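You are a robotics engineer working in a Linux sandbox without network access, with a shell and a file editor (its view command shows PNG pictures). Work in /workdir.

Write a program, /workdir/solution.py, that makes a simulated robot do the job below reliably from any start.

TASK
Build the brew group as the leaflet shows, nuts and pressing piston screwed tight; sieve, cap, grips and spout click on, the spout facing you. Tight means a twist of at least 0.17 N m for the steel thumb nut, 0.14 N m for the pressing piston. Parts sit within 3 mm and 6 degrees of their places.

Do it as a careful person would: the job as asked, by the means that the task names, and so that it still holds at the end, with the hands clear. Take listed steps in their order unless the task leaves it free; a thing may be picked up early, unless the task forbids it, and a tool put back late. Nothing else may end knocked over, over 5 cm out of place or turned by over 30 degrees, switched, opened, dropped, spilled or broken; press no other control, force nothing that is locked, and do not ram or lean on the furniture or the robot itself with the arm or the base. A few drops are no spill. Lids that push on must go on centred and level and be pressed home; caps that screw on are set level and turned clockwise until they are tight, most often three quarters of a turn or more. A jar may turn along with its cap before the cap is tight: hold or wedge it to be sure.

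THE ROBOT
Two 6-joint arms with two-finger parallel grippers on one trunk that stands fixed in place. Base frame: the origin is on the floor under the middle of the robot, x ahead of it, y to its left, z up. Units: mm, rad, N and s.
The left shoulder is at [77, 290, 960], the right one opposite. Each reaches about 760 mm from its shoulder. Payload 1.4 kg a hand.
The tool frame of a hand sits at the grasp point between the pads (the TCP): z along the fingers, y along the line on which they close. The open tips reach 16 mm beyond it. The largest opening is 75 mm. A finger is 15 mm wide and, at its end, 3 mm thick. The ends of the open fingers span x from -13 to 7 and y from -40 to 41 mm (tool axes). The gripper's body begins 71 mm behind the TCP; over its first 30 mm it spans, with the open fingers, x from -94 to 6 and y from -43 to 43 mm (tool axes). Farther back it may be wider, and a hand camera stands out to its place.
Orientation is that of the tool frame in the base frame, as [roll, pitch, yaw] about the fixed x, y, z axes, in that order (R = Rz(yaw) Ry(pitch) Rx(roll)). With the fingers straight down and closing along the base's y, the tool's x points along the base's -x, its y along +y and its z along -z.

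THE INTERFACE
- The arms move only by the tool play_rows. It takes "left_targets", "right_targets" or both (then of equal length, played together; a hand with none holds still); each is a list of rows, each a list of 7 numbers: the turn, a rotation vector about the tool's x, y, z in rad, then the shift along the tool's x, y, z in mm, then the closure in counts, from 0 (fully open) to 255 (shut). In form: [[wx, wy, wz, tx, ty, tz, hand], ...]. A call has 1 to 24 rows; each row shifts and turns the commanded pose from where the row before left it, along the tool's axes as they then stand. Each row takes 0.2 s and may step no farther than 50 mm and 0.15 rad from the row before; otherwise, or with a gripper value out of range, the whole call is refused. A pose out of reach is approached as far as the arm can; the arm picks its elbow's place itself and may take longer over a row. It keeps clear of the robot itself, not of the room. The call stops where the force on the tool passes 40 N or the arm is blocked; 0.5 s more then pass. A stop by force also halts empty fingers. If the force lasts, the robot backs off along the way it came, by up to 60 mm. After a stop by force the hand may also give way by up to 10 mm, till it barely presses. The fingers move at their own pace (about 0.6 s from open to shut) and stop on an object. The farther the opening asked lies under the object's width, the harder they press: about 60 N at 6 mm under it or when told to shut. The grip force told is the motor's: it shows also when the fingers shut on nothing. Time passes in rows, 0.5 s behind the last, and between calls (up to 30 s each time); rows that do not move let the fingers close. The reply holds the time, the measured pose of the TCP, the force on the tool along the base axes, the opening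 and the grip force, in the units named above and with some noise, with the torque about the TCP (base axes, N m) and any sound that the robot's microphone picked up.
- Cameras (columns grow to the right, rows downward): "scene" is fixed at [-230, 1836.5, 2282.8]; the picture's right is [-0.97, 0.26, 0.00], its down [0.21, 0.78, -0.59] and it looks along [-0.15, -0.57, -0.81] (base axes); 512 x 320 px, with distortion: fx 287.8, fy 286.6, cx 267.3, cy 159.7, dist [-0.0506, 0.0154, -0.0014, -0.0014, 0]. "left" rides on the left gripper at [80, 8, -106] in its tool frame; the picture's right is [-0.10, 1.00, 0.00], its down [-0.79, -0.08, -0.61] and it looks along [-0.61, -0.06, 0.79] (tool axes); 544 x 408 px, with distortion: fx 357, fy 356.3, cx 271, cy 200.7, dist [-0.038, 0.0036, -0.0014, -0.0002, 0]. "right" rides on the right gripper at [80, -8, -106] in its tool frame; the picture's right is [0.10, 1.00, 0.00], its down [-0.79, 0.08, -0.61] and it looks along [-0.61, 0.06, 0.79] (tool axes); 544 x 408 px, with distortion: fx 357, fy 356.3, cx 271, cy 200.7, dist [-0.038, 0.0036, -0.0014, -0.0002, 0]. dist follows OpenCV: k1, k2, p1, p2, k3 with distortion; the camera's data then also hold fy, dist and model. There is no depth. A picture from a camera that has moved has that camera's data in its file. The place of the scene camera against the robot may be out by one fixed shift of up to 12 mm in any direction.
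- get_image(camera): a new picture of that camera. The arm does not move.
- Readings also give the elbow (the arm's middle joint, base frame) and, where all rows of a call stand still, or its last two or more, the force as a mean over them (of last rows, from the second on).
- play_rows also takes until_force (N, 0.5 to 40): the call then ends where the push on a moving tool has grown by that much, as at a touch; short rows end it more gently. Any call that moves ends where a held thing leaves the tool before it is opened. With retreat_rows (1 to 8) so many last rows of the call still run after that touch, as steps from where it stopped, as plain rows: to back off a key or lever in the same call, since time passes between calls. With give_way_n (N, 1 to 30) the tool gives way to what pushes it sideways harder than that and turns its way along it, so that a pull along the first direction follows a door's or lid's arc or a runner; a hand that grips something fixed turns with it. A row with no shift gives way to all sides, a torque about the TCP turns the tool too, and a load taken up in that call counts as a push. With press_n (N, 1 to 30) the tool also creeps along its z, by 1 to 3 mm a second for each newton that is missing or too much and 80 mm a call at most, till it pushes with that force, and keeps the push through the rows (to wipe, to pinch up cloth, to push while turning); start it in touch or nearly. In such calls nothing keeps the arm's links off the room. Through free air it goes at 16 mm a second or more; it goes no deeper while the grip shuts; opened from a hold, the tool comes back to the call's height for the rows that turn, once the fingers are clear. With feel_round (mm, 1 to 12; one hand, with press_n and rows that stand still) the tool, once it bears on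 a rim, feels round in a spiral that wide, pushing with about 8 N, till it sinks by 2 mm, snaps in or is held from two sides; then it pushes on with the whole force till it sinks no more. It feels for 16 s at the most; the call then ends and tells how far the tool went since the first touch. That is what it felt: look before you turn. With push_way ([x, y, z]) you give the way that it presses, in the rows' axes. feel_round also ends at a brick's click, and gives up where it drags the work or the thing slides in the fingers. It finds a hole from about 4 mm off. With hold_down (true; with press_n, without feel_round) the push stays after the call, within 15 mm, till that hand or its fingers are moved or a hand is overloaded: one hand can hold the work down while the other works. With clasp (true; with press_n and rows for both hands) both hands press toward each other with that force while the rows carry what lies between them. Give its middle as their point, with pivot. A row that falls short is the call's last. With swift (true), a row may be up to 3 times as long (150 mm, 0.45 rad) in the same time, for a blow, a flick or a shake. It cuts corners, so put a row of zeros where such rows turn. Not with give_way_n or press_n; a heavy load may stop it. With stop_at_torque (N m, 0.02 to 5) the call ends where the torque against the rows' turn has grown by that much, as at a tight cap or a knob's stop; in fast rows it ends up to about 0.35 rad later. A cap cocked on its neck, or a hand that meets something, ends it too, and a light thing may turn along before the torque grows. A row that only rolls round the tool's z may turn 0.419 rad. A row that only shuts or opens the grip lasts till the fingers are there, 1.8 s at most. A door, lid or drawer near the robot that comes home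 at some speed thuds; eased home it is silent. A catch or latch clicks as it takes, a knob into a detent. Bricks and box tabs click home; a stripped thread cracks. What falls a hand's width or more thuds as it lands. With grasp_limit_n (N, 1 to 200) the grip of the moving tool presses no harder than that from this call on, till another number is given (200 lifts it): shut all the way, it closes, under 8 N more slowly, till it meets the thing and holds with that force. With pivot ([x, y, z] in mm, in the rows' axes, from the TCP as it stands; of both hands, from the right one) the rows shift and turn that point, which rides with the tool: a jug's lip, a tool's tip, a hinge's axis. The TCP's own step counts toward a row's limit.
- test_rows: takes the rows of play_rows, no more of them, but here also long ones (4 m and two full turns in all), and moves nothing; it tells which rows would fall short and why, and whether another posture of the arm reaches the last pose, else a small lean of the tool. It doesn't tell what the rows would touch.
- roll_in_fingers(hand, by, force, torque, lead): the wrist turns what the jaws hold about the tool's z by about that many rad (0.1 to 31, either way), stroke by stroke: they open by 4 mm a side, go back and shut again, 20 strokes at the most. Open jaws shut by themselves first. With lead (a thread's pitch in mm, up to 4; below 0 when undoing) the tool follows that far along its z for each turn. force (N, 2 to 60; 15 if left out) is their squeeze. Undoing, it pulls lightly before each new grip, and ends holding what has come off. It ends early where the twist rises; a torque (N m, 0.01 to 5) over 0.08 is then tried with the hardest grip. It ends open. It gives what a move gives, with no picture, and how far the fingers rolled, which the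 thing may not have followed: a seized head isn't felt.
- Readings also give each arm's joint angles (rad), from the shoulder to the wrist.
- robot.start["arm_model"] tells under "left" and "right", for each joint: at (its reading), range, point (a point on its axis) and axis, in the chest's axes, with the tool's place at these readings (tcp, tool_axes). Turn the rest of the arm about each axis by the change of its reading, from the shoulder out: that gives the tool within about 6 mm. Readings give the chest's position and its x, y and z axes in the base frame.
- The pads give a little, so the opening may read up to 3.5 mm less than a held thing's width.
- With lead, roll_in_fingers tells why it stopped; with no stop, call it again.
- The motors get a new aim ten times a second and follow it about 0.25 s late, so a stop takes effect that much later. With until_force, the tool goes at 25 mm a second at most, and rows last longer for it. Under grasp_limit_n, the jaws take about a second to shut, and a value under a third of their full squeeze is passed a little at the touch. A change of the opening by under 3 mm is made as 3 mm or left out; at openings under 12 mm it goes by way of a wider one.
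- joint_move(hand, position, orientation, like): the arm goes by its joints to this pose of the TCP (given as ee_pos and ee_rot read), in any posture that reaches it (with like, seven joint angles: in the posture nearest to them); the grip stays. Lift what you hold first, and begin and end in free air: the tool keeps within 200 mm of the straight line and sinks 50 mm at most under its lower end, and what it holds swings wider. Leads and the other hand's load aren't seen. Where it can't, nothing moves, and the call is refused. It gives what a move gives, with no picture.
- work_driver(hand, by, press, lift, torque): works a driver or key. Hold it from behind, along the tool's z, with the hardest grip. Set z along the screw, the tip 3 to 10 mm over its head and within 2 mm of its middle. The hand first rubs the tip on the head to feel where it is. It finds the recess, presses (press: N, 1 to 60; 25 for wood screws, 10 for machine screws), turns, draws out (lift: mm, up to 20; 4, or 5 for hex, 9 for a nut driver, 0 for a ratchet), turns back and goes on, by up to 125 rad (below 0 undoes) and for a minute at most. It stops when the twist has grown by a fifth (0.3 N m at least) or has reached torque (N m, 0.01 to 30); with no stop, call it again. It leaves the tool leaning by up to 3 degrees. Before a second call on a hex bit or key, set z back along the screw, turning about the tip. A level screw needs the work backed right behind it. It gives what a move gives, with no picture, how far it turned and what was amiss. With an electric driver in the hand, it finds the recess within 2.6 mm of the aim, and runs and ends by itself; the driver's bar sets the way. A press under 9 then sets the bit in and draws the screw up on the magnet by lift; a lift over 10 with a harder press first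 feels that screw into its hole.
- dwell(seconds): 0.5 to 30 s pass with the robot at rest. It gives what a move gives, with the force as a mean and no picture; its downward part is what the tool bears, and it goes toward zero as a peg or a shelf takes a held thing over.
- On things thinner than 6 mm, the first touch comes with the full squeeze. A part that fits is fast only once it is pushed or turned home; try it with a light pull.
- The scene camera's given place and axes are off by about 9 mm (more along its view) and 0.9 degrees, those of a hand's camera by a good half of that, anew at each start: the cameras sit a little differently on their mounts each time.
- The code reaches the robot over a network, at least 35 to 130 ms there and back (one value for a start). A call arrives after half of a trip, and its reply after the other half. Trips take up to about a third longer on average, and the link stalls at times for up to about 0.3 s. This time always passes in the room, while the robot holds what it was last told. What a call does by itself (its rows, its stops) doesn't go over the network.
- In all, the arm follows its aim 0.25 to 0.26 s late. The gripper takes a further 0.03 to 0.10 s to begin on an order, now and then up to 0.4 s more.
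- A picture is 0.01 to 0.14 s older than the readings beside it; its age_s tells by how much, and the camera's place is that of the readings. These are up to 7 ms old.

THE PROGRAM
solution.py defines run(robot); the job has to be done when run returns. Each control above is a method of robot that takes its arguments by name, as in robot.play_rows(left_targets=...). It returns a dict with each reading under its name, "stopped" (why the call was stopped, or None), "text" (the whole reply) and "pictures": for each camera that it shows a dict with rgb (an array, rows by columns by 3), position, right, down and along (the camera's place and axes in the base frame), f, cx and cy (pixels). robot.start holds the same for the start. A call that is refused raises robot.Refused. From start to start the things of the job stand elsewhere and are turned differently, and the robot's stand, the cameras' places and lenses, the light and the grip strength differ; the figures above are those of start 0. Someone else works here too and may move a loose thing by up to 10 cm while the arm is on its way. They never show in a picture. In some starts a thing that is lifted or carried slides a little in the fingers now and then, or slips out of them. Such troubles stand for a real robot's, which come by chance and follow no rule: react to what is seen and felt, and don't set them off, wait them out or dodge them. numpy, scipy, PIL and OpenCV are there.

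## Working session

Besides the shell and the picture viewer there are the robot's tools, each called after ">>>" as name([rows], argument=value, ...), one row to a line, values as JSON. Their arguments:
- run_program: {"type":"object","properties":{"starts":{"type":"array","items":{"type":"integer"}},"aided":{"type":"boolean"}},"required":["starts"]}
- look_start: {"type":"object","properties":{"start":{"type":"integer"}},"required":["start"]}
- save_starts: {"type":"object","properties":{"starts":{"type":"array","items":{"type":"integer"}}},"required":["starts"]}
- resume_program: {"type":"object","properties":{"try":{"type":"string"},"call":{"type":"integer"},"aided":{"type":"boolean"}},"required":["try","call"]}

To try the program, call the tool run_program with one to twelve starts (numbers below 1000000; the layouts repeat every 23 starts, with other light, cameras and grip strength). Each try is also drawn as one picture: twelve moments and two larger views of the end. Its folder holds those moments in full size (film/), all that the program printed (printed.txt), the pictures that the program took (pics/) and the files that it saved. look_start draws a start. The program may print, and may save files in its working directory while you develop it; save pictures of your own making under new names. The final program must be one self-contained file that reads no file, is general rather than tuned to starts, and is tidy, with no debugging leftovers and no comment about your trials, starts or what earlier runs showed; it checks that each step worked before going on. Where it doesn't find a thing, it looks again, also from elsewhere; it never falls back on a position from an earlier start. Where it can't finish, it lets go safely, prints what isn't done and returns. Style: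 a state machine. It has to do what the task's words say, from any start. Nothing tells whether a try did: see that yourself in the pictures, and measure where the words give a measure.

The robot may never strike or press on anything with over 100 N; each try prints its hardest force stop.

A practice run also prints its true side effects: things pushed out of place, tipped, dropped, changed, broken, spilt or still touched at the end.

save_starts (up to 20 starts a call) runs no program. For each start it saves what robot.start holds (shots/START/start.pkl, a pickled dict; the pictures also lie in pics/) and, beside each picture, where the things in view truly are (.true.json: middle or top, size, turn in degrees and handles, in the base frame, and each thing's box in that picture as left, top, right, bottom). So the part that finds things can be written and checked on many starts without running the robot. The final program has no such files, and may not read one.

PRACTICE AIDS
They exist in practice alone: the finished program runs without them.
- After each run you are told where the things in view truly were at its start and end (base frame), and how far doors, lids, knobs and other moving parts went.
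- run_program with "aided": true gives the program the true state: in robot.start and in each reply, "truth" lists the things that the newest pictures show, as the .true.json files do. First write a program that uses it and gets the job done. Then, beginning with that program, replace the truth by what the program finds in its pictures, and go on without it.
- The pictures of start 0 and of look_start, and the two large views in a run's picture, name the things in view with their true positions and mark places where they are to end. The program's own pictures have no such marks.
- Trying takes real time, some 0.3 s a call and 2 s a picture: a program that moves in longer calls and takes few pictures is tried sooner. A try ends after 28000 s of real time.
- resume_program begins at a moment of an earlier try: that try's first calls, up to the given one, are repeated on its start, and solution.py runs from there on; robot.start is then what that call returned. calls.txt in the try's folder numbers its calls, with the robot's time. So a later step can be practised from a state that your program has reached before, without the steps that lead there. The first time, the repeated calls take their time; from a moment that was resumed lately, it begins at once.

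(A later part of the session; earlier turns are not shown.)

```bash
cd /workdir && cat src/g_bench.py src/i_find.py src/j_space.py src/l_drag.py
```

```text
# ---------------------------------------------------------------- what stands on the bench

CELL = 4.0
PLAN = np.stack(np.meshgrid(np.arange(120, 900, CELL), np.arange(-640, 780, CELL), TABLE, indexing="ij"), -1)[:, :, 0]
IN_REACH = np.any([np.linalg.norm((PLAN - shoulder)[..., :2], axis=2) < 710 for shoulder in SHOULDERS.values()], 0)


def cells_of(points):
    cells = ((np.asarray(points)[..., :2] - PLAN[0, 0, :2]) / CELL).round().astype(int)
    return cells[..., 0].clip(0, PLAN.shape[0] - 1), cells[..., 1].clip(0, PLAN.shape[1] - 1)


def on_plan(values, points):
    return values[cells_of(points)]


def depth_in(mask):
    """How far inside a mask on the plan each cell lies."""
    return CELL * cv2.distanceTransform(np.uint8(mask), cv2.DIST_L2, 5)


class Bench:
    def __init__(self, boards, table, seen):
        """Takes the share of table colour and the number of views for each cell of the plan."""
        self.boards, self.things = boards, []
        self.holders = np.concatenate([apply(board.T, HOLDERS[board.kind].cloud) for board in boards])
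        between = ((PLAN[..., 1] < boards[0].T[1, 3]) & (PLAN[..., 1] > boards[1].T[1, 3])
                   & (abs(PLAN[..., 0] - np.mean([board.T[0, 3] for board in boards]) - 20) < 165))
        ours = (table > 0.6) | between | (self.ground(PLAN, 4) > TABLE)
        foreign = cv2.morphologyEx(np.uint8(~ours), cv2.MORPH_OPEN, np.ones((19, 19))) > 0
        corner = np.percentile(PLAN[~foreign], 0.5, axis=0)
        taken = foreign & (seen > 0) & (PLAN[..., 0] > corner[0] + 150) & (PLAN[..., 1] > corner[1] + 40)
        self.clutter = TABLE + taken * (35 + 2.2 * depth_in(taken)).clip(0, 330)
        self.room = depth_in(~foreign)
        self.foreign = (self.room < 10) & (self.ground(PLAN) == TABLE)

    def racked(self, kind):
        """The poses that parts of a kind have in their holders."""
        return [self.boards[0].T @ T for T in RACKED.get(kind, ())]

    def ground(self, points, margin=0.0):
        """The height of the table or board under each point."""
        over = [(abs(apply(inv(board.T), points)[..., :2]) < BOARD_HALF + margin).all(-1) for board in self.boards]
        return np.where(np.any(over, 0), BOARD_TOP, TABLE)

    def uneven(self, points, margin=3.0):
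        """Whether a board's edge or a holder lies under the points."""
        step = self.ground(points, margin).max() > self.ground(points, -margin).min()
        return step or cKDTree(points[:, :2]).query(self.holders[:, :2], distance_upper_bound=margin + 2)[0].min() < np.inf


# ---------------------------------------------------------------- finding things

LYING_FLAT, LYING_ANYHOW = sigmas((5, 5, 0.1), (0.1, 0.1, 12)), sigmas((5, 5, 2), (8, 8, 12))
IN_HOLDER = sigmas((2, 2, 0.1), 1)


def painted(kind, points):
    """Which points of a part bear its telling colour."""
    return points[:, 2] > (31 if kind == "locking pin" else -1)


@functools.cache
def probes(kind, count=48):
    """Points spread evenly over a part's coloured faces."""
    cloud = SOLIDS[kind].cloud[painted(kind, SOLIDS[kind].cloud)]
    chosen, gaps = [], np.linalg.norm(cloud - cloud.mean(0), axis=1) + 1000
    for _ in range(count):
        chosen.append(cloud[gaps.argmax()])
        gaps = np.minimum(gaps, np.linalg.norm(cloud - chosen[-1], axis=1))
    return np.array(chosen)


def lean_of(kind, T):
    lean = angle_between(T[:3, 2], Z)
    return min(lean, np.pi - lean) if kind in EITHER_WAY_UP else lean


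def likeness(kind, shot, view, item):
    """How well a picture bears out a fitted part (0 to 1), and the number of edge points that tell."""
    edges = view.edges(item, 200)
    if len(edges[0]) < 10:
        return 0.0, 0
    _, pixels, normals = view.traced(item, edges)
    miss, clear = shot.picture.nearest_edges(pixels, normals, 2)
    on_edge = np.average(clear * np.exp(-(miss / 1.2) ** 2), weights=np.where(edges[3], 1, 0.4))
    rim = edges[3] & painted(kind, edges[0])
    eye = apply(inv(chained(item.links)), chained(view.camera)[:3, 3])
    beside = edges[0] + 1.5 * edges[2]
    rim[rim] = ~item.solid.hides((2 * beside - eye)[rim], eye)
    inside, outside = shot.colours_at([pixels - 2 * normals, pixels + 2.5 * normals], PAINT[kind])
    return (on_edge + ((inside - outside) * rim).sum() / (rim.sum() + 3)) / 2, len(pixels)


def fit_thing(kind, T, shots, others, spread, reaches=(6, 5, 4, 3, 2, 1.5)):
    """Fits a part near a pose to some pictures. Gives its likeness and pose."""
    solid = SOLIDS[kind]
    place = Link(pose(apply(T, solid.middle)), spread)
    item = Shown(solid, [place, Link(inv(place.T) @ T)])
    views = [shot.view([item] + shot.screens(others, place.T[:3, 3], solid.radius), Link(shot.tool, sigmas(0.25, 0.02)))
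             for shot in shots]
    fit(views, reaches, 160)
    scores, counts = np.transpose([likeness(kind, shot, view, item) for shot, view in zip(shots, views)])
    counts *= [(300 / np.linalg.norm(shot.camera[:3, 3] - place.T[:3, 3])) ** 2 for shot in shots]
    return scores @ counts / (counts.sum() + 10), chained(item.links)


def label_contrast(T, shots):
    """How much print the pictures show where the base, in this pose, has its label."""
    points = apply(T, list(itertools.product(np.arange(-80, -12.0), (-55, -53, -51, -49), [10.4])))
    contrasts = []
    for shot in shots:
        seen = (shot.at(points, shot.free) > 0) & ~shot.view([Thing("base", T).shown()]).hidden(points)
        if seen.mean() > 0.4:
            grey = shot.at(points[seen], shot.picture.smooth).mean(1)
            contrasts.append(np.ptp(np.percentile(grey, (20, 80))) / grey.mean())
    return np.median(contrasts) if contrasts else 0.1


def refit_base(T, shots, others, turns=(0,), moves=((0, 0),)):
    """Likeness and pose of the base near a pose."""
    return max((fit_thing("base", shift(*move) @ T @ turn(Z, yaw * DEG), shots, others, LYING_FLAT, (14, 12, 9, 7, 5, 3, 2, 1.5))
                for yaw in turns for move in moves), key=first)


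class Search:
    """Looks for things in a set of pictures: by their colours first, then by their edges."""

    def __init__(self, bench, shots, known):
        self.bench, self.shots, self.known = bench, shots, list(known)
        self.free = {shot: shot.uncovered(known) & ~on_plan(bench.foreign, shot.floor_points(4)).repeat(4, 0).repeat(4, 1)
                     for shot in shots}
        self.votes = {}

    def add(self, thing):
        self.known.append(thing)
        for shot in self.shots:
            self.free[shot] &= shot.uncovered([thing])

    def evidence(self, points, shots):
        """The share of the pictures that show the colour sought at each point."""
        votes = sum(np.float32(shot.at(points, self.votes[shot])) for shot in shots)
        return votes[..., 0] / (votes[..., 1] + 75)

    def best_shots(self, point, radius, most):
        """Near and clear views of a place, from different sides."""
        points = point + 0.5 * radius * np.array(list(itertools.product((-1, 0, 1), (-1, 0, 1), [0])))
        ways = np.array([shot.camera[:3, 3] - point for shot in self.shots])
        worth = np.array([shot.at(points, self.free[shot]).mean() for shot in self.shots]) / np.linalg.norm(ways, axis=1)
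        chosen = []
        while len(chosen) < most and worth.max() > 1 / 1500:
            chosen.append(worth.argmax())
            worth *= (0.5 + np.linalg.norm(unit(ways) - unit(ways[chosen[-1]]), axis=1)).clip(0, 1)
            worth[chosen] = 0
        return [self.shots[k] for k in chosen]

    def spots(self, kind, count, near, within):
        """Where the colour of a part is densest."""
        solid, ground = SOLIDS[kind], self.bench.ground(PLAN)[..., None] - TABLE
        size = np.ptp(solid.extremes, axis=0)
        levels = [self.evidence(PLAN + (ground + z) * Z, self.shots) for z in np.arange(7, np.clip(size[2], 8, 60), 13)]
        density = cv2.GaussianBlur(sum(np.power(levels, 3)), (0, 0), np.sort(size)[1] / 3 / CELL)
        density[self.bench.foreign | ~IN_REACH | (np.linalg.norm(PLAN[..., :2] - near[:2], axis=2) > within)] = 0
        for _ in range(count):
            peak = np.unravel_index(density.argmax(), density.shape)
            if density[peak] > 0.015:
                yield PLAN[peak] + ground[peak] * Z
            density[np.linalg.norm(PLAN - PLAN[peak], axis=2) < solid.radius + 10] = 0

    def best_cover(self, kind, T, reach, yaws, shots):
        """Of the poses round T, the one that covers most of the colour sought."""
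        points = apply(T, probes(kind))
        centre, span = points.mean(0), np.linspace(-reach, reach, 5)
        moves = np.array([shift(x, y) @ pose(centre) for x in span for y in span])[:, None]
        moves = (moves @ np.array([turn(Z, yaw * DEG) @ pose(-centre) for yaw in yaws])).reshape(-1, 4, 4)
        cover = (self.evidence(points @ moves[:, :3, :3].transpose(0, 2, 1) + moves[:, None, :3, 3], shots) ** 2).mean(1)
        return cover.max(), moves[cover.argmax()] @ T

    def guesses(self, kind, spot, shots):
        """The likeliest poses near a spot, over all the ways that a part can lie."""
        radius, found = SOLIDS[kind].radius, []
        around = spot + radius * np.array(list(itertools.product(*[np.linspace(-0.6, 0.6, 9)] * 2, [0])))
        levels = np.arange(self.bench.ground(around).min(), 757, 7.7) if self.bench.uneven(around) else spot[2:]
        for rest in rests(kind):
            yaws = np.arange(0, 360 / len(symmetries(kind)) if abs(rest[2, 2]) > 0.99 else 360, 15)
            centred = pose((spot - apply(rest, probes(kind)).mean(0)) * [1, 1, 0]) @ rest
            for sector, level in itertools.product(np.array_split(yaws, -(-len(yaws) // 12)), levels):
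                _, T = self.best_cover(kind, shift(z=level) @ centred, 3 + radius / 4, sector, shots)
                cover, T = self.best_cover(kind, T, 1 + radius / 12, (-5, 0, 5), shots)
                found.append((cover * (1 - 0.06 * lean_of(kind, T)), T))
        found.sort(key=first, reverse=True)
        return [T for cover, T in found[:6] if cover > max(0.06, 0.75 * found[0][0])]

    def fitted(self, kind, T, shots):
        """A guess fitted as it lies flat, or as it leans where there is something to lean on."""
        reaches = (12, 9) * (SOLIDS[kind].radius > 50).item() + (6, 5, 4, 3, 2, 1.5)
        score, T = fit_thing(kind, T, shots, self.known, LYING_FLAT, reaches)
        points = apply(T, SOLIDS[kind].cloud)
        if kind != "base" and self.bench.uneven(points):
            leaning = fit_thing(kind, T, shots, self.known, LYING_ANYHOW, (6, 6) + reaches)
            score, T = leaning if leaning[0] > score + 0.03 else (score, T)
        elif abs(points[:, 2].min() - self.bench.ground(points).min()) > 4:
            score -= 0.3
        return score - 0.03 * lean_of(kind, T) * (kind != "locking pin"), T

    def find(self, kind, near=np.zeros(3), within=2000):
        """The likeness and pose of the best match for a part."""
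        self.votes = {shot: np.dstack([sum(shot.palette[name] for name in PAINT[kind]) * free, 255 * free])
                      for shot, free in self.free.items()}
        best = 0.0, None
        for T in self.bench.racked(kind):
            middle = apply(T, SOLIDS[kind].middle)
            shots = self.best_shots(middle, SOLIDS[kind].radius, 4)
            vacant = all(np.linalg.norm(thing.middle - middle) > 15 for thing in self.known)
            if shots and vacant and np.linalg.norm((middle - near)[:2]) < within:
                score, T = fit_thing(kind, T, shots, self.known, IN_HOLDER)
                best = max(best, (score + 0.15, T), key=first)
        for spot in self.spots(kind, 7, near, within) if best[0] < 0.55 else ():
            shots = self.best_shots(spot + SOLIDS[kind].radius / 3 * Z, SOLIDS[kind].radius, 4)
            fits = [self.fitted(kind, T, shots) for T in self.guesses(kind, spot, shots)] if shots else []
            trace('     ', kind, spot, len(shots), [(round(s, 2), round(lean_of(kind, T) / DEG)) for s, T in fits], level=2)
            best = max([best, *fits], key=first)
            if best[0] > 0.6:
                break
        return best


# ---------------------------------------------------------------- free space, paths and viewpoints

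TRUNK = (box((-140, 130), (-385, 385), (900, 962)), box((-60, 45), (-45, 45), (0, 2000)))
AMPLE = 20.0
HAND_CORNERS = np.r_[PALM.extremes[::4], CAMERA_ARM.pieces[1].corners, [(-94, y, -54) for y in (-45, 45)]]


def hand_pose(p, heading, pitch=0.0, lean=0.0):
    """Fingers down and their backs toward the heading, then pitched toward the heading."""
    return pose(p) @ turn(Z, heading) @ turn(X, lean) @ turn(Y, np.pi - pitch)


def parking(arm):
    return arm.joints_for(hand_pose((290, 440 * SIDE[arm.hand], 990), 0.2 * SIDE[arm.hand]))


class Space:
    """What one arm has to keep clear of."""

    def __init__(self, arm, bench, but=None, balls=(), graze=2.0):
        """Balls cover the other arm. The fingertips may graze the floor by some millimetres: the arm yields."""
        self.arm, self.bench, self.balls, self.graze = arm, bench, list(balls), graze
        clouds = [thing.cloud for thing in bench.things if thing is not but and thing is not arm.held]
        self.points = np.concatenate([bench.holders, *clouds])
        self.tree = cKDTree(self.points)

    def gap(self, solid, T, points):
        """How far a solid is from the points, up to what is ample."""
        local = apply(inv(T), points)
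        local = local[(abs(local - solid.middle) < solid.half + AMPLE).all(1)]
        return solid.distance(local).min() if len(local) else AMPLE

    def height(self, points):
        """How far the lowest of the points is above the table, the boards and the foreign things."""
        floor = on_plan(self.bench.clutter, points)
        if points[:, 2].min() < BOARD_TOP + 2 * AMPLE:
            floor = np.maximum(floor, self.bench.ground(points, 2))
        return (points[:, 2] - floor).min()

    def clearance(self, q, width=None):
        """The room round the arm, its hand and what it holds. The larger parts count as larger than they are."""
        arm, T = self.arm, self.arm.true_pose(q)
        centres, radii = arm.balls(q)
        gaps = [AMPLE, (self.tree.query(centres[5:12], distance_upper_bound=100)[0] - radii[5:12]).min() - 5,
                self.height(centres[5:12] - radii[5:12, None] * (Z - 0.7 * X))]
        gaps += [(piece.distance(centres[7:]) - radii[7:]).min() - 5 for piece in TRUNK]
        gaps += [(np.linalg.norm(centres[:, None] - c, axis=2) - radii[:, None] - r).min() - 10 for c, r in self.balls]
        if min(gaps) < 0:
            return min(gaps)
        low, high = (centres - radii[:, None])[12:].min(0) - AMPLE, (centres + radii[:, None])[12:].max(0) + AMPLE
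        points = self.points[self.points[:, 2] > low[2]]
        points = points[((points > low) & (points < high)).all(1)]
        for (solid, place), margin, graze in zip(arm.shapes(width), (0, 0, 4, 4), (self.graze, self.graze, -4, -4)):
            gaps += [self.gap(solid, T @ place, points) - margin, self.height(apply(T @ place, solid.extremes)) + graze]
        if arm.held:
            cloud = apply(T @ arm.in_hand, arm.held.solid.cloud[::3])
            gaps += [self.tree.query(cloud, distance_upper_bound=AMPLE)[0].min() - 2, self.height(cloud)]
            gaps += [(np.linalg.norm(cloud[::5, None] - c, axis=2) - r).min() for c, r in self.balls]
        return min(gaps)

    def passable(self, a, b, ends):
        """Whether a straight joint path is free. Near the ends of the whole way it may be as tight as they are."""
        path = np.array(stepped(self.arm.hand, [a, b], 12, 0.08))
        for q in path[np.argsort(np.arange(len(path)) * 0.618 % 1)]:
            here = self.arm.true_pose(q)[:3, 3]
            if self.clearance(q) < min(12, *[gap - 1.5 + 0.12 * np.linalg.norm(here - end) for end, gap in ends]):
                return False
        return True

    def over(self, q):
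        """Postures above a posture, some of them drawn back toward the shoulder."""
        T = self.arm.true_pose(q)
        back = unit((SHOULDERS[self.arm.hand] - T[:3, 3]) * [1, 1, 0])
        moves = [up * Z + inward * back for up, inward in ((35, 0), (80, 0), (40, 60), (140, 0), (110, 70), (190, 60), (190, 150))]
        postures = self.arm.rough_joints(np.array([pose(move) @ T for move in moves + [-60 * T[:3, 2]]]))
        postures[:, 3] = postures[:, 3].clip(-1.48, 1.48)
        return [*postures[leeway(postures) > 0.03], q - [0, 0.3, 0, 0, 0, 0]]

    def path(self, goal):
        """The shortest free way over a few postures from where the arm is to a goal, or None."""
        start = self.arm.q
        home = parking(self.arm)
        nodes = np.array([start, goal, *self.over(start), *self.over(goal), *[np.r_[q[0], home[1:]] for q in (start, goal)]])
        ends = [(self.arm.true_pose(q)[:3, 3], self.clearance(q)) for q in (start, goal)]
        lengths = np.linalg.norm((nodes[:, None] - nodes) * [4, 4, 3, 2, 2, 1], axis=2) + 0.2
        ways, done = [(0.0, 0.0, [0])], set()
        while ways:
            _, length, way = heapq.heappop(ways)
            if way[-1] in done or len(way) > 1 and not self.passable(*nodes[way[-2:]], ends):
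                continue
            if way[-1] == 1:
                return nodes[way[1:]]
            done.add(way[-1])
            for k in set(range(len(nodes))) - done:
                heapq.heappush(ways, (length + lengths[way[-1], k] + lengths[k, 1] * (k != 1), length + lengths[way[-1], k], way + [k]))
        return None

    def viewpoint(self, points, distance, cameras=(), elevation=50, screens=()):
        """A posture from which the hand's camera sees the points well, and from another side than other cameras."""
        arm, middle = self.arm, points.mean(0)
        sight = unit([0, -0.14, 1])
        options = np.array(list(itertools.product(range(-165, 180, 15), range(-30, 55, 10), (1, 1.2, 1.5, 1.9))))
        poses = np.array([hand_pose(middle, heading * DEG, pitch * DEG) @ pose(-apply(arm.mount, scale * distance * sight))
                          for heading, pitch, scale in options])
        postures, eyes = arm.rough_joints(poses), (poses @ arm.mount)[:, :3, 3]
        costs = 1.5 * np.log(options[:, 2]) + abs(60 - options[:, 1] - elevation) / 90 + 0.05 * abs(postures[:, 5])
        for camera in cameras:
            costs += 1.5 * (unit(eyes - middle) @ unit(camera[:3, 3] - middle)) ** 4
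        best = np.inf, None
        for k in np.argsort(costs):
            if costs[k] < best[0] and leeway(postures[k]) > 0.07 and self.clearance(postures[k], WIDEST) > 14:
                hidden = View(None, [Link(pose(eyes[k]))], screens).hidden(points).mean()
                best = min(best, (costs[k] + 2 * hidden, postures[k]), key=first)
        return best


# ---------------------------------------------------------------- sliding the base by its rods

FRICTION_ARM = 58.0  # the mean lever of the friction under the base
BASE_RIM = np.array([(x, y, 0) for x in np.linspace(-92, 92, 9) for y in np.linspace(-62, 62, 7) if abs(x) == 92 or abs(y) == 62])


def dragged(T, side, pull):
    """Where the base comes to when one of its rods is pulled a straight way."""
    for _ in range(4):
        turned = side * ROD_X * (pull @ T[:3, 1]) / (ROD_X ** 2 + FRICTION_ARM ** 2)
        T = pose(pull / 4) @ T @ shift(side * ROD_X) @ turn(Z, turned / 4) @ shift(-side * ROD_X)
    return T


def base_error(T, goal, room):
    twist = offset(goal, T)
    crowding = (16 - on_plan(room, apply(T, BASE_RIM))).clip(0)
    return np.linalg.norm(twist * [1, 1, 0, 0, 0, 130]) + 0.3 * crowding.max() ** 2 + 0.5 * crowding.sum()


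def pulls(T, goal, side, room, count=2):
    """A few pulls at one rod that bring the base nearer to its goal, and the poses after each."""
    found = []
    for _ in range(count):
        options = [length * np.array([np.cos(a), np.sin(a), 0]) for length in (42, 28, 17, 9, 4) for a in np.arange(0, 360, 15) * DEG]
        pull = min(options, key=lambda pull: base_error(dragged(T, side, pull), goal, room))
        if not found or base_error(dragged(T, side, pull), goal, room) < base_error(T, goal, room) - 3:
            T = dragged(T, side, pull)
            found.append((pull, T))
    return found


def rod_grasp(arms, bench, base, side, way):
    """The cost, arm and tool pose for holding a rod all along some pulls."""
    start, spaces, moved = base.T, [], np.zeros(3)
    for pull, T in [(0, start)] + way:
        base.T, moved = T, moved + pull
        spaces.append((pose(moved), {arm: Space(arm, bench) for arm in arms}))
    base.T = start
    options = list(itertools.product((62, 72, 84), range(-90, 91, 15), (35, 45, 55)))
    tools = np.array([hand_pose(apply(start, (side * ROD_X, 0, z)), heading * DEG, pitch * DEG) @ shift(3, 0, -5) for z, heading, pitch in options])
    costs = np.concatenate([strain(arm, tools, [moved, 30 * Z]) + np.array(options)[:, 0] / 30 for arm in arms])

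    def surcharge(k):
        arm, tool = arms[k // len(tools)], tools[k % len(tools)]
        gap = min(tightness(space[arm], move @ tool, -LIFT * tool[:3, 2], 36) for move, space in spaces)
        return 0.15 * max(12 - gap, 0) if gap > 3 else np.inf

    cost, k = cheapest(costs, surcharge, most=120)
    return None if k is None else (cost, arms[k // len(tools)], tools[k % len(tools)])
```

```bash
cd /workdir && ls . runs runs/015_start1 | head -120; sed -n 1,220p src/b_solid.py | grep -n "^class \|^def \|    def " 
```

```text
.:
exp
fitm
pics
runs
shots
solution.py
src
start0
tools

runs:
002_start1
003_start0
004_start1
005_start1
005_start2
005_start3
005_start4
006_start1
006_start12
006_start3
006_start5
006_start8
007_start1
007_start12
007_start14
007_start16
007_start7
007_start9
008_start12
009_start1
010_start1
011_start1
012_start1
012_start7
013_start1
014_start0
014_start1
014_start2
014_start3
014_start4
014_start5
014_start6
014_start7
014_start8
014_start9
015_start1
015_start4

runs/015_start1:
calls.txt
ck0000.pkl
ck0042.pkl
ck0064.pkl
ck0087.pkl
ck0099.pkl
ck0111.pkl
ck0123.pkl
ck0134.pkl
ck0145.pkl
ck0148.pkl
ck0164.pkl
ck0180.pkl
ck0196.pkl
ck0213.pkl
ck0230.pkl
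ck0246.pkl
ck0262.pkl
ck0279.pkl
ck0295.pkl
ck0310.pkl
ck0326.pkl
ck0343.pkl
ck0358.pkl
ck0373.pkl
ck0388.pkl
ck0403.pkl
ck0418.pkl
ck0433.pkl
ck0448.pkl
ck0467.pkl
ck0482.pkl
ck0501.pkl
ck0516.pkl
ck0535.pkl
ck0552.pkl
ck0570.pkl
ck0587.pkl
ck0604.pkl
ck0622.pkl
ck0640.pkl
ck0658.pkl
ck0677.pkl
ck0696.pkl
ck0714.pkl
ck0732.pkl
ck0749.pkl
film
film.png
out.txt
pics
printed.txt
solution.py
v0047.jpg
v0069.jpg
v0152.jpg
v0169.jpg
v0185.jpg
v0201.jpg
v0218.jpg
v0235.jpg
v0251.jpg
v0267.jpg
v0284.jpg
v0300.jpg
v0315.jpg
v0331.jpg
v0348.jpg
3:def spread(length, spacing):
9:class Hull:
12:    def __init__(self, corners):
18:    def creases(self, spacing):
31:    def surface(self, spacing):
44:    def distance(self, points):
47:    def holds(self, points):
50:    def hides(self, points, eye):
57:def box(x, y, z):
61:class Turned:
64:    def __init__(self, profile, T=None):
71:    def _ring(self, rz, angles, placed=True):
75:    def along(self, spacing):
80:    def creases(self, spacing):
89:    def surface(self, spacing):
96:    def outline(self, rows, eye):
107:    def distance(self, points):
113:    def holds(self, points):
119:    def hides(self, points, eye):
143:def rod(radius, low, high, T=None):
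147:def tube(inner, outer, low, high, T=None):
151:def drawn(corners, normal, spacing=1.5):
158:def mouth(centre, normal, radius):
166:class Solid:
169:    def __init__(self, pieces, marks=(), spacing=1.2, grain=3.0):
186:    def without_foot(self):
191:    def distance(self, points):
195:    def holds(self, points):
198:    def hides(self, points, eye):
207:    def edges(self, eye):
```

View /workdir/start0/pics/000_scene.png

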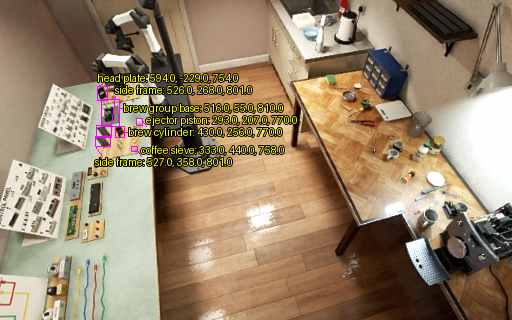

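```bash
cd /workdir && cat tools/dev.py | head -120; cat tools/devrun.py; cut -c1-220 runs/015_start1/out.txt | head -150
```

```text
"""dev helpers: loads src/*.py into one namespace"""
import os
os.environ.setdefault('OMP_NUM_THREADS','1'); os.environ.setdefault('OPENBLAS_NUM_THREADS','1')
import glob,pickle,json,time,sys
for _f in sorted(glob.glob('/workdir/src/*.py')): exec(compile(open(_f).read(),_f,'exec'))
np.set_printoptions(suppress=True,linewidth=170,precision=2)
def camT(d): return pose(d['position'],Rotation.from_matrix(np.c_[d['right'],d['down'],d['along']]).as_matrix())
def toolT(s,h): return pose(s[h+'_ee_pos'],Rotation.from_euler('xyz',s[h+'_ee_rot']).as_matrix())
def overlay(view,sc=2,crop=None,items=None,gamma=0.7,pad=25,size=None,text=None):
    im=(255*(view.picture.rgb[...,::-1]/255.)**gamma).astype(np.uint8); P=[]
    for it in (items if items is not None else [i for i in view.shown if i.weight]):
        e=view.edges(it,3000)
        if len(e[0]): P.append((view.traced(it,e)[1],e[3]))
    x0,y0,x1,y1=0,0,544,408
    if crop is not None:
        c=view.picture.project(apply(inv(chained(view.camera))@chained(crop.links),crop.solid.extremes)).clip(0,[544,408])
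        m=(c.min(0)+c.max(0))/2; r=int(max(np.ptp(c,axis=0))/2+pad); x0,y0=int(m[0]-r),int(m[1]-r); x1,y1=x0+2*r,y0+2*r
        im=cv2.copyMakeBorder(im,400,400,400,400,0)[y0+400:y1+400,x0+400:x1+400]
        if size: sc=size/(2*r)
    im=cv2.resize(im,(round((x1-x0)*sc),round((y1-y0)*sc)),interpolation=cv2.INTER_CUBIC)
    for px,rim in P:
        for p,r in zip(((px-[x0,y0]+0.5)*sc).astype(int),rim):
            if 0<=p[0]<im.shape[1] and 0<=p[1]<im.shape[0]: im[p[1]:p[1]+1+(sc>2.5),p[0]:p[0]+1+(sc>2.5)]=(0,255,0) if r else (255,0,255)
    im=im[::-1,::-1].copy()
    if text: cv2.putText(im,text,(3,13),0,0.45,(0,0,0),3); cv2.putText(im,text,(3,13),0,0.45,(0,255,255),1)
    return im
def sheet(ims,cols,name='/workdir/pics/a.png'):
    ims=list(ims)
    while len(ims)%cols: ims.append(ims[0]*0)
    cv2.imwrite(name,np.vstack([np.hstack(ims[i:i+cols]) for i in range(0,len(ims),cols)]))
def load(run):
    _,pics,start=pickle.load(open(f'/workdir/runs/{run}/log.pkl','rb')); truth={}
    for r in [start]+pics:
        for t in r['truth']: truth.setdefault(t['name'],{})[tuple(t['centre'])]=t
    return pics,start,{k:list(v.values()) for k,v in truth.items()}
def truthT(t): return shift(*t['centre'][:2],t['foot_top_z'][0])@turn(Z,t['yaw']*DEG)
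def coarse(view,link,reach=48,rolls=(-6,-4,-2,0,2,4,6),step=3):
    """turn the camera link so that the edges match"""
    best=None; T0=link.T.copy(); E=[(it,view.edges(it,150)) for it in view.shown if it.weight]
    for r in rolls:
        link.T=T0@turn(Z,r*DEG)
        tr=[view.traced(it,e) for it,e in E if len(e[0])]
        if not tr: link.T=T0; return 0
        px=np.concatenate([t[1] for t in tr]); n=np.concatenate([t[2] for t in tr])
        s,sc=view.best_shift(px,n,reach,step)
        if best is None or sc>best[0]:
            a,b=view.picture.rays([px.mean(0),px.mean(0)+s]); best=sc,link.T@pose(R=swing(b,a))
    link.T=best[1]; return best[0]
def fit_params(build,P,free,views,items,rounds=(3,2,2,1.5,1.5,1.5),psig=1.0):
    """joint fit of shape parameters and links; items: Shown objects that use build(P)"""
    for reach in rounds:
        S=build(P)
        for it in items: it.solid=S
        Sp=[build({**P,k:P[k]+0.01}) for k in free]
        links={id(l):l for v in views for it in v.shown if it.weight for l in v.camera+it.links if l.information is not None}
        slots={k:slice(6*i,6*i+6) for i,k in enumerate(links)}; n=6*len(links); N=n+len(free)
        H=np.zeros((N,N)); g=np.zeros(N); H[n:,n:]=np.eye(len(free))/psig**2*5; tot=[]
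        for k,l in links.items(): H[slots[k],slots[k]]+=l.information; g[slots[k]]+=l.information@offset(l.T,l.prior)
        for v in views:
            for it in v.shown:
                if not it.weight: continue
                e=v.edges(it,2000)
                if len(e[0])<5: continue
                pts,px,nm=v.traced(it,e); miss,clear=v.picture.nearest_edges(px,nm,reach)
                flat=nm*v.picture.f/pts[:,2:]; C=chained(v.camera)
                pulls=np.c_[flat,-(flat*pts[:,:2]).sum(1)/pts[:,2]]@C[:3,:3].T; J=np.zeros((len(miss),N))
                for sg,ch in ((1,it.links),(-1,v.camera)):
                    for l,c in chain_columns(ch,apply(C,pts),pulls): J[:,slots[id(l)]]+=sg*c
                w=it.weight*clear**2/(1+(miss/(0.4*reach))**2)
                if any(it is i for i in items):
                    T=chained(it.links); eye=apply(inv(T),C[:3,3])
                    for k,s in enumerate(Sp):
                        allp=np.concatenate([s.creases[:,0]]+[pc.outline(rows,eye)[0] for pc,rows in s.flanks])
                        d,i=cKDTree(allp).query(e[0]); dp=(allp[i]-e[0])*(d<0.05)[:,None]/0.01
                        J[:,n+k]=((dp@T[:3,:3].T)*pulls).sum(1)
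                    tot.append((np.sum(w*miss**2),w.sum()))
                u=np.flatnonzero(abs(J).sum(0)); Ju=J[:,u]; H[np.ix_(u,u)]+=(Ju.T*w)@Ju; g[u]+=(Ju.T*w)@miss
        d=np.linalg.solve(H,g)
        for k,l in links.items(): l.T=nudge(l.T,d[slots[k]])
        for k,name in enumerate(free): P[name]+=d[n+k]
    sd=np.sqrt(np.diag(np.linalg.inv(H)))[n:]; tot=np.sum(tot,0)
    print('rms %.2f'%np.sqrt(tot[0]/tot[1]),', '.join(f'{k}={P[k]:.2f}'+('?' if s>0.2 else '') for k,s in zip(free,sd)))
    S=build(P)
    for it in items: it.solid=S
    return P
KIND={'brew group base':'base','coffee sieve':'sieve','brew cylinder':'cylinder','long spring':'spring','steel thumb nut':'thumb nut','valve plunger':'plunger','valve cap':'cap','coffee spout':'spout','release grip':'grip','brew group parts board':'parts board','brew group fittings board':'fittings board'}
def load_survey(run):
    L=pickle.load(open(f'/workdir/runs/{run}/S.pkl','rb')); st=pickle.load(open('/workdir/shots/0/start.pkl','rb'))
    arms={h:Arm(h,st) for h in HANDS}; shots=[]; truth={}
    for r in L:
        d=dict(r['pic']); d['rgb']=cv2.imdecode(d['rgb'],1); s=Shot(Picture(d),arms[r['hand']]); s.bent,s.width,s.tag=r['bent'],r['width'],r['tag']; shots.append(s)
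        for t in r['truth'] or []: truth[KIND.get(t['name'],t['name']),tuple(np.round(np.array(t['centre'])/4))]=t
    return list(arms.values()),shots,[(k[0],t) for k,t in truth.items()]
def calibrated(st):
    arms,shots,truth=load_survey(f'014_start{st}' if st<10 else f'015_start{st}'); A,B=pickle.load(open(f'/workdir/fitm/S{st}.pkl','rb'))
    for a,(e,m,t) in zip(arms,A): a.calibrate(e); a.mount,a.tint=m,t
    for s in shots: s.locate()
    return arms,[s for s in shots if s.tag=='s'],truth,[Thing(k,T) for k,T in zip(('parts board','fittings board','base'),B)]
def truth_thing(k,t):
    return Thing(k,standing(*t['centre'],t['yaw']*DEG)@turn(X,np.pi/2*(k=='locking pin'))@pose(-SOLIDS[k].middle))
def why(space,tool,width):
    """which things are close to the hand"""
    a=space.arm; q=a.rough_joints(tool); c,r=a.balls(q); o={}
    for (s,p),n in zip(a.shapes(width),('f+','f-','palm','cam')):
        o[n+':floor']=space.height(apply(tool@p,s.extremes)); o[n+':holder']=space.gap(s,tool@p,space.bench.holders)
        for t in space.bench.things: o[n+':'+t.kind[:6]+str(id(t))[-3:-1]]=space.gap(s,tool@p,t.cloud)
    o['trunk']=min((p.distance(c[7:])-r[7:]).min()-5 for p in TRUNK); o['wrist']=(space.tree.query(c[5:12])[0]-r[5:12]).min()-5; o['leeway']=leeway(q)*100
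    return {k:round(v) for k,v in o.items() if v<6}
import os
os.environ['OMP_NUM_THREADS']='1'; os.environ['OPENBLAS_NUM_THREADS']='1'
exec(open('/workdir/tools/dev.py').read())
cv2.setNumThreads(1)
   0 == survey ejector piston cpu 1 wall 0 pics 0 t 0
  42   found head plate 0.44 [629.0, -247.0, 752.0] yaw 78 lean 5 off [3.2, 3.6, -6.7] true yaw -103.0 tilt 16
  42   found cylinder 0.65 [488.0, 246.0, 770.0] yaw 91 lean 0 off [0.3, 0.1, 0.0] true yaw 91.0 tilt 0
  42   found side frame 0.88 [565.0, 356.0, 801.0] yaw 90 lean 0 off [0.8, -0.3, -0.1] true yaw -91.0 tilt 0
  42   found side frame 0.82 [564.0, 265.0, 801.0] yaw 89 lean 0 off [1.0, -0.9, -0.1] true yaw -91.0 tilt 0
  42   found pressing piston 0.59 [511.0, -306.0, 778.0] yaw -3 lean 0 off [2.2, 3.0, -0.2] true yaw -23.0 tilt 0
  42   found ejector piston 0.53 [414.0, 240.0, 771.0] yaw 0 lean 0 off [-0.1, -0.2, 0.6] true yaw 176.0 tilt 0
  42   found sieve 0.8 [369.0, 437.0, 759.0] yaw 0 lean 0 off [-0.8, -1.1, 0.6] true yaw -91.0 tilt 0
  42   found spring 0.8 [458.0, 362.0, 777.0] yaw 0 lean 1 off [-1.1, 0.1, 0.0] true yaw -91.0 tilt 0
  42   found spring 0.77 [459.0, 422.0, 777.0] yaw 0 lean 0 off [-0.9, -0.0, 0.0] true yaw -91.0 tilt 0
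  42   found locking pin 0.6 [346.0, 316.0, 755.0] yaw 130 lean 90 off [-0.3, -1.3, -0.0] true yaw 102.0 tilt 90
  42   found piston ring 0.55 [369.0, 370.0, 758.0] yaw 0 lean 1 off [-0.1, 1.6, -0.0] true yaw -91.0 tilt 0
  42   found thumb nut 0.53 [537.0, -169.0, 755.0] yaw -6 lean 0 off [2.4, 2.8, 0.4] true yaw -14.0 tilt 0
  42   found thumb nut 0.49 [559.0, -110.0, 755.0] yaw 1 lean 0 off [2.1, 2.4, 0.1] true yaw -163.0 tilt 0
  42   found cap 0.74 [402.0, -49.0, 752.0] yaw -7 lean 0 off [0.6, 1.6, -0.1] true yaw 144.0 tilt 0
  42   found grip 0.61 [358.0, -325.0, 755.0] yaw 150 lean 0 no truth
  42   found grip 0.62 [437.0, -103.0, 753.0] yaw 34 lean 19 no truth
  42   found spout 0.6 [444.0, -360.0, 758.0] yaw -59 lean 0 no truth
  42   found plunger 0.72 [518.0, -362.0, 763.0] yaw 8 lean 0 off [2.1, 2.2, -0.0] true yaw 3.0 tilt 0
  42 == clear_way ejector piston cpu 35 wall 137 pics 18 t 64
  47   found cap 0.76 [403.0, -49.0, 752.0] yaw -11 lean 0 off [1.8, 2.1, -0.1] true yaw 144.0 tilt 0
  50   take cap right 0.74 [-2.11, -0.18, -0.0]
  55   shut 22.4 23.9 0.45 [-0.38, 0.09, -1.51, 0.0, -0.1, 0.01]
  64 == clear_way ejector piston cpu 36 wall 208 pics 21 t 126
  69   found grip 0.75 [438.0, -102.0, 753.0] yaw 37 lean 19 no truth
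  73   take grip left 0.75 [-0.5, -2.2, -0.02]
  78   shut 29.5 30 1.01 [0.82, -0.99, -0.89, -0.1, -0.07, 0.3]
  87 == clear_way ejector piston cpu 39 wall 280 pics 24 t 168
  87 == place_base ejector piston cpu 39 wall 280 pics 24 t 168
  90   found base 0.51 [571.0, 61.0, 810.0] yaw -83 lean 0 off [1.1, 0.7, -0.2] true yaw -83.0 tilt 0
  95   drag left [-40.57, -10.87, 0.0] [-39.42, -14.86, 1.22] [544.69, 45.46] -101.56
  96   drag left [-36.37, -21.0, 0.0] [-32.71, -23.13, 0.09] [519.6, 23.44] -114.81
  99 == place_base ejector piston cpu 40 wall 318 pics 25 t 192
 102   found base 0.59 [516.0, 24.0, 810.0] yaw -106 lean 0 off [0.3, -0.1, -0.2] true yaw -106.0 tilt 0
 107   drag left [-42.0, 0.0, 0.0] [-36.14, 6.6, 1.2] [493.46, 29.15] -86.73
 108   drag left [-40.57, 10.87, 0.0] [-39.74, 14.4, -0.3] [459.76, 39.49] -69.23
 111 == place_base ejector piston cpu 42 wall 361 pics 26 t 215
 114   found base 0.58 [460.0, 48.0, 810.0] yaw -78 lean 0 off [0.1, 0.6, -0.1] true yaw -78.0 tilt 0
 119   drag left [-40.57, -10.87, 0.0] [-39.95, -15.95, 1.07] [433.39, 32.37] -97.23
 120   drag left [-19.8, -19.8, 0.0] [-25.08, -23.52, -0.31] [412.75, 12.96] -104.62
 123 == place_base ejector piston cpu 43 wall 397 pics 27 t 238
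 126   found base 0.66 [410.0, 8.0, 810.0] yaw -99 lean 0 off [-0.1, 0.1, -0.1] true yaw -99.0 tilt 0
 131   drag left [-36.37, 21.0, 0.0] [-31.14, 21.14, 0.36] [390.71, 29.31] -82.17
 134 == place_base ejector piston cpu 45 wall 423 pics 28 t 257
 137   found base 0.64 [385.0, 29.0, 810.0] yaw -91 lean 0 off [0.3, 0.0, -0.1] true yaw -91.0 tilt 0
 142   drag left [-8.69, 2.33, 0.0] [-8.23, 1.4, -0.21] [379.85, 30.82] -86.62
 145 == place_base ejector piston cpu 46 wall 446 pics 29 t 277
 148   found base 0.65 [380.0, 31.0, 810.0] yaw -88 lean 0 off [0.4, -0.5, -0.1] true yaw -88.0 tilt 0
 148 == choose ejector piston cpu 46 wall 451 pics 30 t 280
 148 == fetch ejector piston cpu 46 wall 451 pics 30 t 280
 152   found ejector piston 0.48 [415.0, 240.0, 771.0] yaw 7 lean 0 off [1.1, -0.2, 0.6] true yaw 176.0 tilt 0
 152   plan seat 0.9 left pick20 put20 w30+20 [380.  32. 753.]
 155   take ejector piston left 0.46 [0.65, -0.46, 0.03]
 161   shut 36.3 29.5 0.94 [-0.27, -0.3, -0.01, -0.24, -0.21, 0.24]
 164 == fetch ejector piston cpu 49 wall 482 pics 33 t 304
 169   found ejector piston 0.48 [416.0, 239.0, 771.0] yaw 8 lean 0 off [0.6, -0.0, 0.5] true yaw 176.0 tilt 0
 169   plan seat 0.9 left pick20 put20 w30+20 [380.  32. 753.]
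 172   take ejector piston left 0.44 [1.16, -0.55, 0.03]
 177   shut 36.3 29.5 0.69 [-0.51, -0.41, -0.35, 0.0, -0.02, -0.11]
 180 == fetch ejector piston cpu 52 wall 515 pics 36 t 328
 185   found ejector piston 0.47 [415.0, 239.0, 771.0] yaw -5 lean 0 off [0.5, 0.5, 0.6] true yaw 176.0 tilt 0
 185   plan seat 0.9 left pick20 put20 w30+20 [380.  32. 753.]
 188   take ejector piston left 0.43 [1.52, -0.26, 0.02]
 193   shut 36.3 29.5 0.98 [0.66, -0.7, -0.54, -0.03, 0.07, -0.1]
 196 == fetch ejector piston cpu 55 wall 545 pics 39 t 352
 201   found ejector piston 0.45 [416.0, 240.0, 771.0] yaw 1 lean 0 off [0.7, -0.0, 0.5] true yaw 176.0 tilt 0
 201   plan seat 0.9 left pick20 put20 w30+20 [380.  32. 753.]
 204   take ejector piston left 0.44 [1.02, -0.53, 0.02]
 210   shut 36.1 29.5 0.65 [-0.06, 0.7, -0.21, 0.02, 0.14, -0.14]
 213 == fetch ejector piston cpu 57 wall 579 pics 42 t 377
 218   found ejector piston 0.46 [415.0, 239.0, 771.0] yaw 13 lean 0 off [0.4, 0.3, 0.6] true yaw 176.0 tilt 0
 218   plan seat 0.9 left pick20 put20 w30+20 [380.  32. 753.]
 221   take ejector piston left 0.45 [1.27, -0.65, 0.03]
 227   shut 36.3 29.5 1.4 [-0.1, -1.23, -0.13, -0.58, 0.1, 0.39]
 230 == fetch ejector piston cpu 60 wall 615 pics 45 t 402
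 235   found ejector piston 0.45 [416.0, 239.0, 771.0] yaw 14 lean 0 off [0.5, -0.2, 0.5] true yaw 176.0 tilt 0
 235   plan seat 0.9 left pick20 put20 w30+20 [380.  32. 753.]
 238   take ejector piston left 0.46 [1.23, -0.45, 0.03]
 243   shut 36.1 29.5 0.32 [0.04, -0.27, -0.84, 0.0, -0.03, -0.11]
 246 == fetch ejector piston cpu 63 wall 651 pics 48 t 426
 251   found ejector piston 0.48 [415.0, 240.0, 771.0] yaw 15 lean 0 off [0.3, 0.6, 0.5] true yaw 176.0 tilt 0
 251   plan seat 0.9 left pick20 put20 w30+20 [380.  32. 753.]
 254   take ejector piston left 0.48 [1.29, -0.73, 0.03]
 259   shut 36.1 29.5 1.1 [-0.96, -1.15, -0.8, -0.02, -0.24, 0.05]
 262 == fetch ejector piston cpu 66 wall 684 pics 51 t 450
 267   found ejector piston 0.47 [418.0, 241.0, 771.0] yaw 6 lean 0 off [0.8, -0.2, 0.6] true yaw -177.0 tilt 0
 267   plan seat 0.9 left pick20 put20 w30+20 [380.  32. 753.]
 270   take ejector piston left 0.44 [0.94, -0.92, 0.03]
 276   shut 36.1 29.5 0.76 [0.12, -0.69, -0.1, -0.44, -0.05, 0.29]
 279 == fetch ejector piston cpu 69 wall 719 pics 54 t 476
 284   found ejector piston 0.48 [420.0, 240.0, 771.0] yaw 11 lean 0 off [1.0, 0.6, 0.5] true yaw 176.0 tilt 0
 284   plan seat 0.9 left pick20 put20 w30+20 [380.  32. 753.]
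 287   take ejector piston left 0.47 [0.76, -1.3, 0.03]
 292   shut 36.1 29.5 0.91 [-1.57, -0.22, -1.29, -0.05, -0.2, 0.16]
 295 == fetch ejector piston cpu 72 wall 754 pics 57 t 500
 300   found ejector piston 0.48 [421.0, 238.0, 771.0] yaw 11 lean 0 off [0.5, 0.4, 0.5] true yaw -177.0 tilt 0
 300   plan seat 0.9 left pick20 put20 w30+20 [380.  32. 753.]
 303   take ejector piston left 0.47 [1.14, -0.72, 0.03]
 307   shut 35.9 29.5 1.14 [1.1, -1.15, 0.52, 0.08, 0.08, -0.11]
 310 == fetch ejector piston cpu 74 wall 787 pics 60 t 523
 315   found ejector piston 0.5 [423.0, 240.0, 771.0] yaw 8 lean 0 off [1.0, -0.1, 0.5] true yaw -173.0 tilt 0
 315   plan seat 0.9 left pick20 put20 w30+20 [380.  32. 753.]
 318   take ejector piston left 0.47 [0.68, -0.85, 0.03]
 323   shut 35.9 29.5 1.3 [0.49, -1.09, -0.12, 0.03, 0.0, 0.03]
 326 == fetch ejector piston cpu 77 wall 823 pics 63 t 547
 331   found ejector piston 0.5 [424.0, 241.0, 771.0] yaw 6 lean 0 off [0.1, 0.1, 0.6] true yaw 177.0 tilt 0
 331   plan seat 0.9 left pick20 put20 w30+20 [380.  32. 753.]
 334   take ejector piston left 0.49 [1.3, -0.9, 0.03]
 340   shut 36.1 29.5 1.06 [-0.64, -1.84, 0.03, 0.29, -0.12, 0.01]
 343 == fetch ejector piston cpu 80 wall 860 pics 66 t 573
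 348   found ejector piston 0.49 [425.0, 243.0, 771.0] yaw 2 lean 0 off [1.3, -0.2, 0.5] true yaw 179.0 tilt 0
 348   plan seat 0.9 left pick20 put20 w30+20 [380.  32. 753.]
 351   take ejector piston left 0.5 [0.77, -0.82, 0.03]
 355   shut 35.9 29.5 0.8 [1.11, -0.51, -0.11, 0.05, -0.0, 0.15]
 358 == fetch ejector piston cpu 83 wall 893 pics 69 t 595
 363   found ejector piston 0.49 [427.0, 242.0, 771.0] yaw 12 lean 0 off [1.1, 0.4, 0.6] true yaw -175.0 tilt 0
 363   plan seat 0.9 left pick20 put20 w30+20 [380.  32. 753.]
 366   take ejector piston left 0.52 [0.88, -1.01, 0.03]
 370   shut 36.1 29.5 0.66 [0.11, -0.58, 0.04, -0.06, -0.13, 0.08]
 373 == fetch ejector piston cpu 86 wall 930 pics 72 t 618
 378   found ejector piston 0.47 [428.0, 243.0, 771.0] yaw 10 lean 0 off [1.2, 0.0, 0.5] true yaw -179.0 tilt 0
 378   plan seat 0.9 left pick20 put20 w30+20 [380.  32. 753.]
 381   take ejector piston left 0.52 [0.53, -0.9, 0.03]
 385   shut 36.1 29.5 1.05 [0.43, -0.98, -0.4, 0.05, 0.09, -0.02]
 388 == fetch ejector piston cpu 89 wall 967 pics 75 t 641
 393   found ejector piston 0.5 [429.0, 242.0, 771.0] yaw 4 lean 0 off [1.3, -0.6, 0.5] true yaw -176.0 tilt 0
 393   plan seat 0.9 left pick20 put20 w30+20 [380.  32. 753.]
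 396   take ejector piston left 0.48 [0.98, 0.09, 0.03]
 400   shut 36.3 29.5 0.69 [0.49, -0.68, -0.21, 0.04, -0.0, 0.13]
 403 == fetch ejector piston cpu 92 wall 1008 pics 78 t 666
 408   found ejector piston 0.47 [429.0, 244.0, 771.0] yaw 14 lean 0 off [0.4, -0.5, 0.5] true yaw -176.0 tilt 0
 408   plan seat 0.9 left pick20 put20 w30+20 [380.  32. 753.]
 411   take ejector piston left 0.49 [1.07, 0.05, 0.03]
 415   shut 36.1 29.5 0.54 [0.95, -0.7, 0.09, 0.01, 0.24, 0.08]
 418 == fetch ejector piston cpu 95 wall 1045 pics 81 t 690
 423   found ejector piston 0.49 [430.0, 244.0, 771.0] yaw -5 lean 0 off [0.6, -1.0, 0.5] true yaw -176.0 tilt 0
 423   plan seat 0.9 left pick20 put20 w30+20 [380.  32. 753.]
 426   take ejector piston left 0.53 [1.3, 0.11, 0.03]
 430   shut 36.1 29.5 0.59 [-0.39, -0.3, -0.6, -0.23, -0.0, 0.01]
 433 == fetch ejector piston cpu 99 wall 1081 pics 84 t 714
 438   found ejector piston 0.46 [430.0, 244.0, 771.0] yaw -9 lean 0 off [0.6, -0.8, 0.5] true yaw -176.0 tilt 0
 438   plan seat 0.9 left pick20 put20 w30+20 [380.  32. 753.]
 441   take ejector piston left 0.5 [1.17, -0.23, 0.03]
 445   shut 36.1 29.5 0.46 [0.09, -0.35, -0.52, -0.14, 0.04, -0.08]
 448 == fetch ejector piston cpu 102 wall 1115 pics 87 t 737
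 453   found ejector piston 0.5 [429.0, 244.0, 771.0] yaw 8 lean 0 off [0.4, -0.3, 0.5] true yaw -176.0 tilt 0
 453   plan seat 0.9 left pick20 put20 w30+20 [380.  32. 753.]
 456   take ejector piston left 0.51 [1.5, -0.12, 0.03]
 464   shut 36.3 29.5 2.88 [1.45, -0.97, -1.77, 0.08, 0.38, -0.01]
 467 == fetch ejector piston cpu 105 wall 1149 pics 90 t 764
```

```bash
cd /workdir && grep -n "drag\|found base\|   !\|Error\|Refused" runs/015_start4/out.txt | cut -c1-330 | head -50; tail -3 runs/015_start4/calls.txt | cut -c1-200; ls runs/015_start4 | grep ck | tr '\n' ' '; cat fitm/surv.py | head -60
```

```text
26:  65   found base 0.49 [498.0, 128.0, 810.0] yaw 166 lean 0 off [-2.5, 2.0, -0.3] true yaw 166.0 tilt 0
27:  71   drag left [-21.0, -36.37, 0.0] [-21.44, -43.93, 0.57] [477.17, 96.4] -176.24
28:  72   drag left [-10.87, -40.57, 0.0] [-19.77, -51.2, 0.15] [455.23, 64.6] -158.8
30:  78   found base 0.23 [457.0, 61.0, 810.0] yaw -166 lean 0 off [-2.1, 11.9, -0.3] true yaw -166.0 tilt 0
31:  80   found base 0.53 [460.0, 47.0, 810.0] yaw 14 lean 0 off [1.5, -1.8, -0.2] true yaw -166.0 tilt 0
32:  86   drag right [-21.0, 36.37, 0.0] [-40.08, 52.78, 0.92] [421.66, 87.81] -3.66
33:  87   drag right [-10.87, 40.57, 0.0] [-26.8, 54.33, 0.34] [411.33, 113.88] -21.11
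35:  93   found base 0.08 [407.0, 115.0, 810.0] yaw -18 lean 0 off [17.5, -20.0, -0.3] true yaw 162.0 tilt 0
36:  94    ! left 209.6 None ['left hand out of reach, approached as far as the arm can: row 15 (row 15: the arm would meet the other arm; short by 15.0 mm and 0.07 rad)']
74:Refused: it found no way there; nothing moved
92 205.3 s play_rows
93 205.5 s get_image
94 209.6 s play_rows
ck0000.pkl ck0042.pkl ck0062.pkl ck0075.pkl ck0090.pkl import sys; exec(open('/workdir/tools/devrun.py').read())
arms,shots,truth,B=calibrated(0)
def hand_pose(p,heading,pitch,lean=0): return pose(p)@turn(Z,heading)@turn(X,lean)@turn(Y,np.pi-pitch)
G=np.stack(np.meshgrid(np.arange(230,770,35.),np.arange(-500,640,35.),[752.],indexing='ij'),-1)[:,:,0]
r=np.min([np.linalg.norm(G[...,:2]-SHOULDERS[h][:2],axis=2) for h in HANDS],0); W=(r<700)*np.where((G[...,0]<690)&(G[...,0]>260)&(G[...,1]<570)&(G[...,1]>-450),1,.5)
rng=np.random.default_rng(0); C=[]
for a in arms:
    sh=[s for s in shots if s.arm is a][0]; a.calibrate(ERROR_MEAN)
    while sum(c[0]==a.hand for c in C)<2500:
        v=(rng.integers(26,60)*10,rng.integers(-44,56)*10,rng.choice([940,970,1000]),rng.integers(-9,10)*10,rng.integers(-7,4)*5,rng.integers(-3,4)*5)
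        T=hand_pose(v[:3],*np.array(v[3:])*DEG); q=a.rough_joints(T)
        if leeway(q)<.13 or apply(T,[108,0,-120])[0]<185 or SIDE[a.hand]*(v[1]-50)<-60 or abs(q[5])>1.5: continue
        C_=T@a.mount; px=sh.picture.project(apply(inv(C_),G)); vis=sh.picture.sample(px,cv2.erode(sh.free,np.ones((21,21)),borderValue=0))
        C.append((a.hand,tuple(map(int,v)),vis*np.minimum(1,(300/np.linalg.norm(G-C_[:3,3],axis=2))**2),q,unit(G-C_[:3,3])))
Q=np.array([c[2] for c in C]); N=18; ch=[]; D=np.array([c[4] for c in C]); Q=np.concatenate([Q[...,None],Q[...,None]*D],-1)
def gain(base):
    S=base+Q; v=S[...,0]-(S[...,1:]**2).sum(-1)/(S[...,0]+1e-6)
    return (W*(2-np.exp(-.8*S[...,0])-np.exp(-2.5*v))).sum((1,2))
for k in range(N): ch.append(np.where([c[0]==HANDS[k%2] for c in C],gain(Q[ch].sum(0)),0).argmax())
for it in range(3):
    for k in range(N): ch[k]=np.where([c[0]==HANDS[k%2] for c in C],gain(Q[ch[:k]+ch[k+1:]].sum(0)),0).argmax()
for k in sorted(ch,key=lambda k:(C[k][0],C[k][3][0])): print(C[k][:2],C[k][3])
n=(Q[ch][...,0]>0).sum(0); print('\n'.join(''.join('%x'%min(15,v) if w else '.' for v,w in zip(r[::-1],ww[::-1])) for r,ww in zip(n[::-1],W[::-1])))
```

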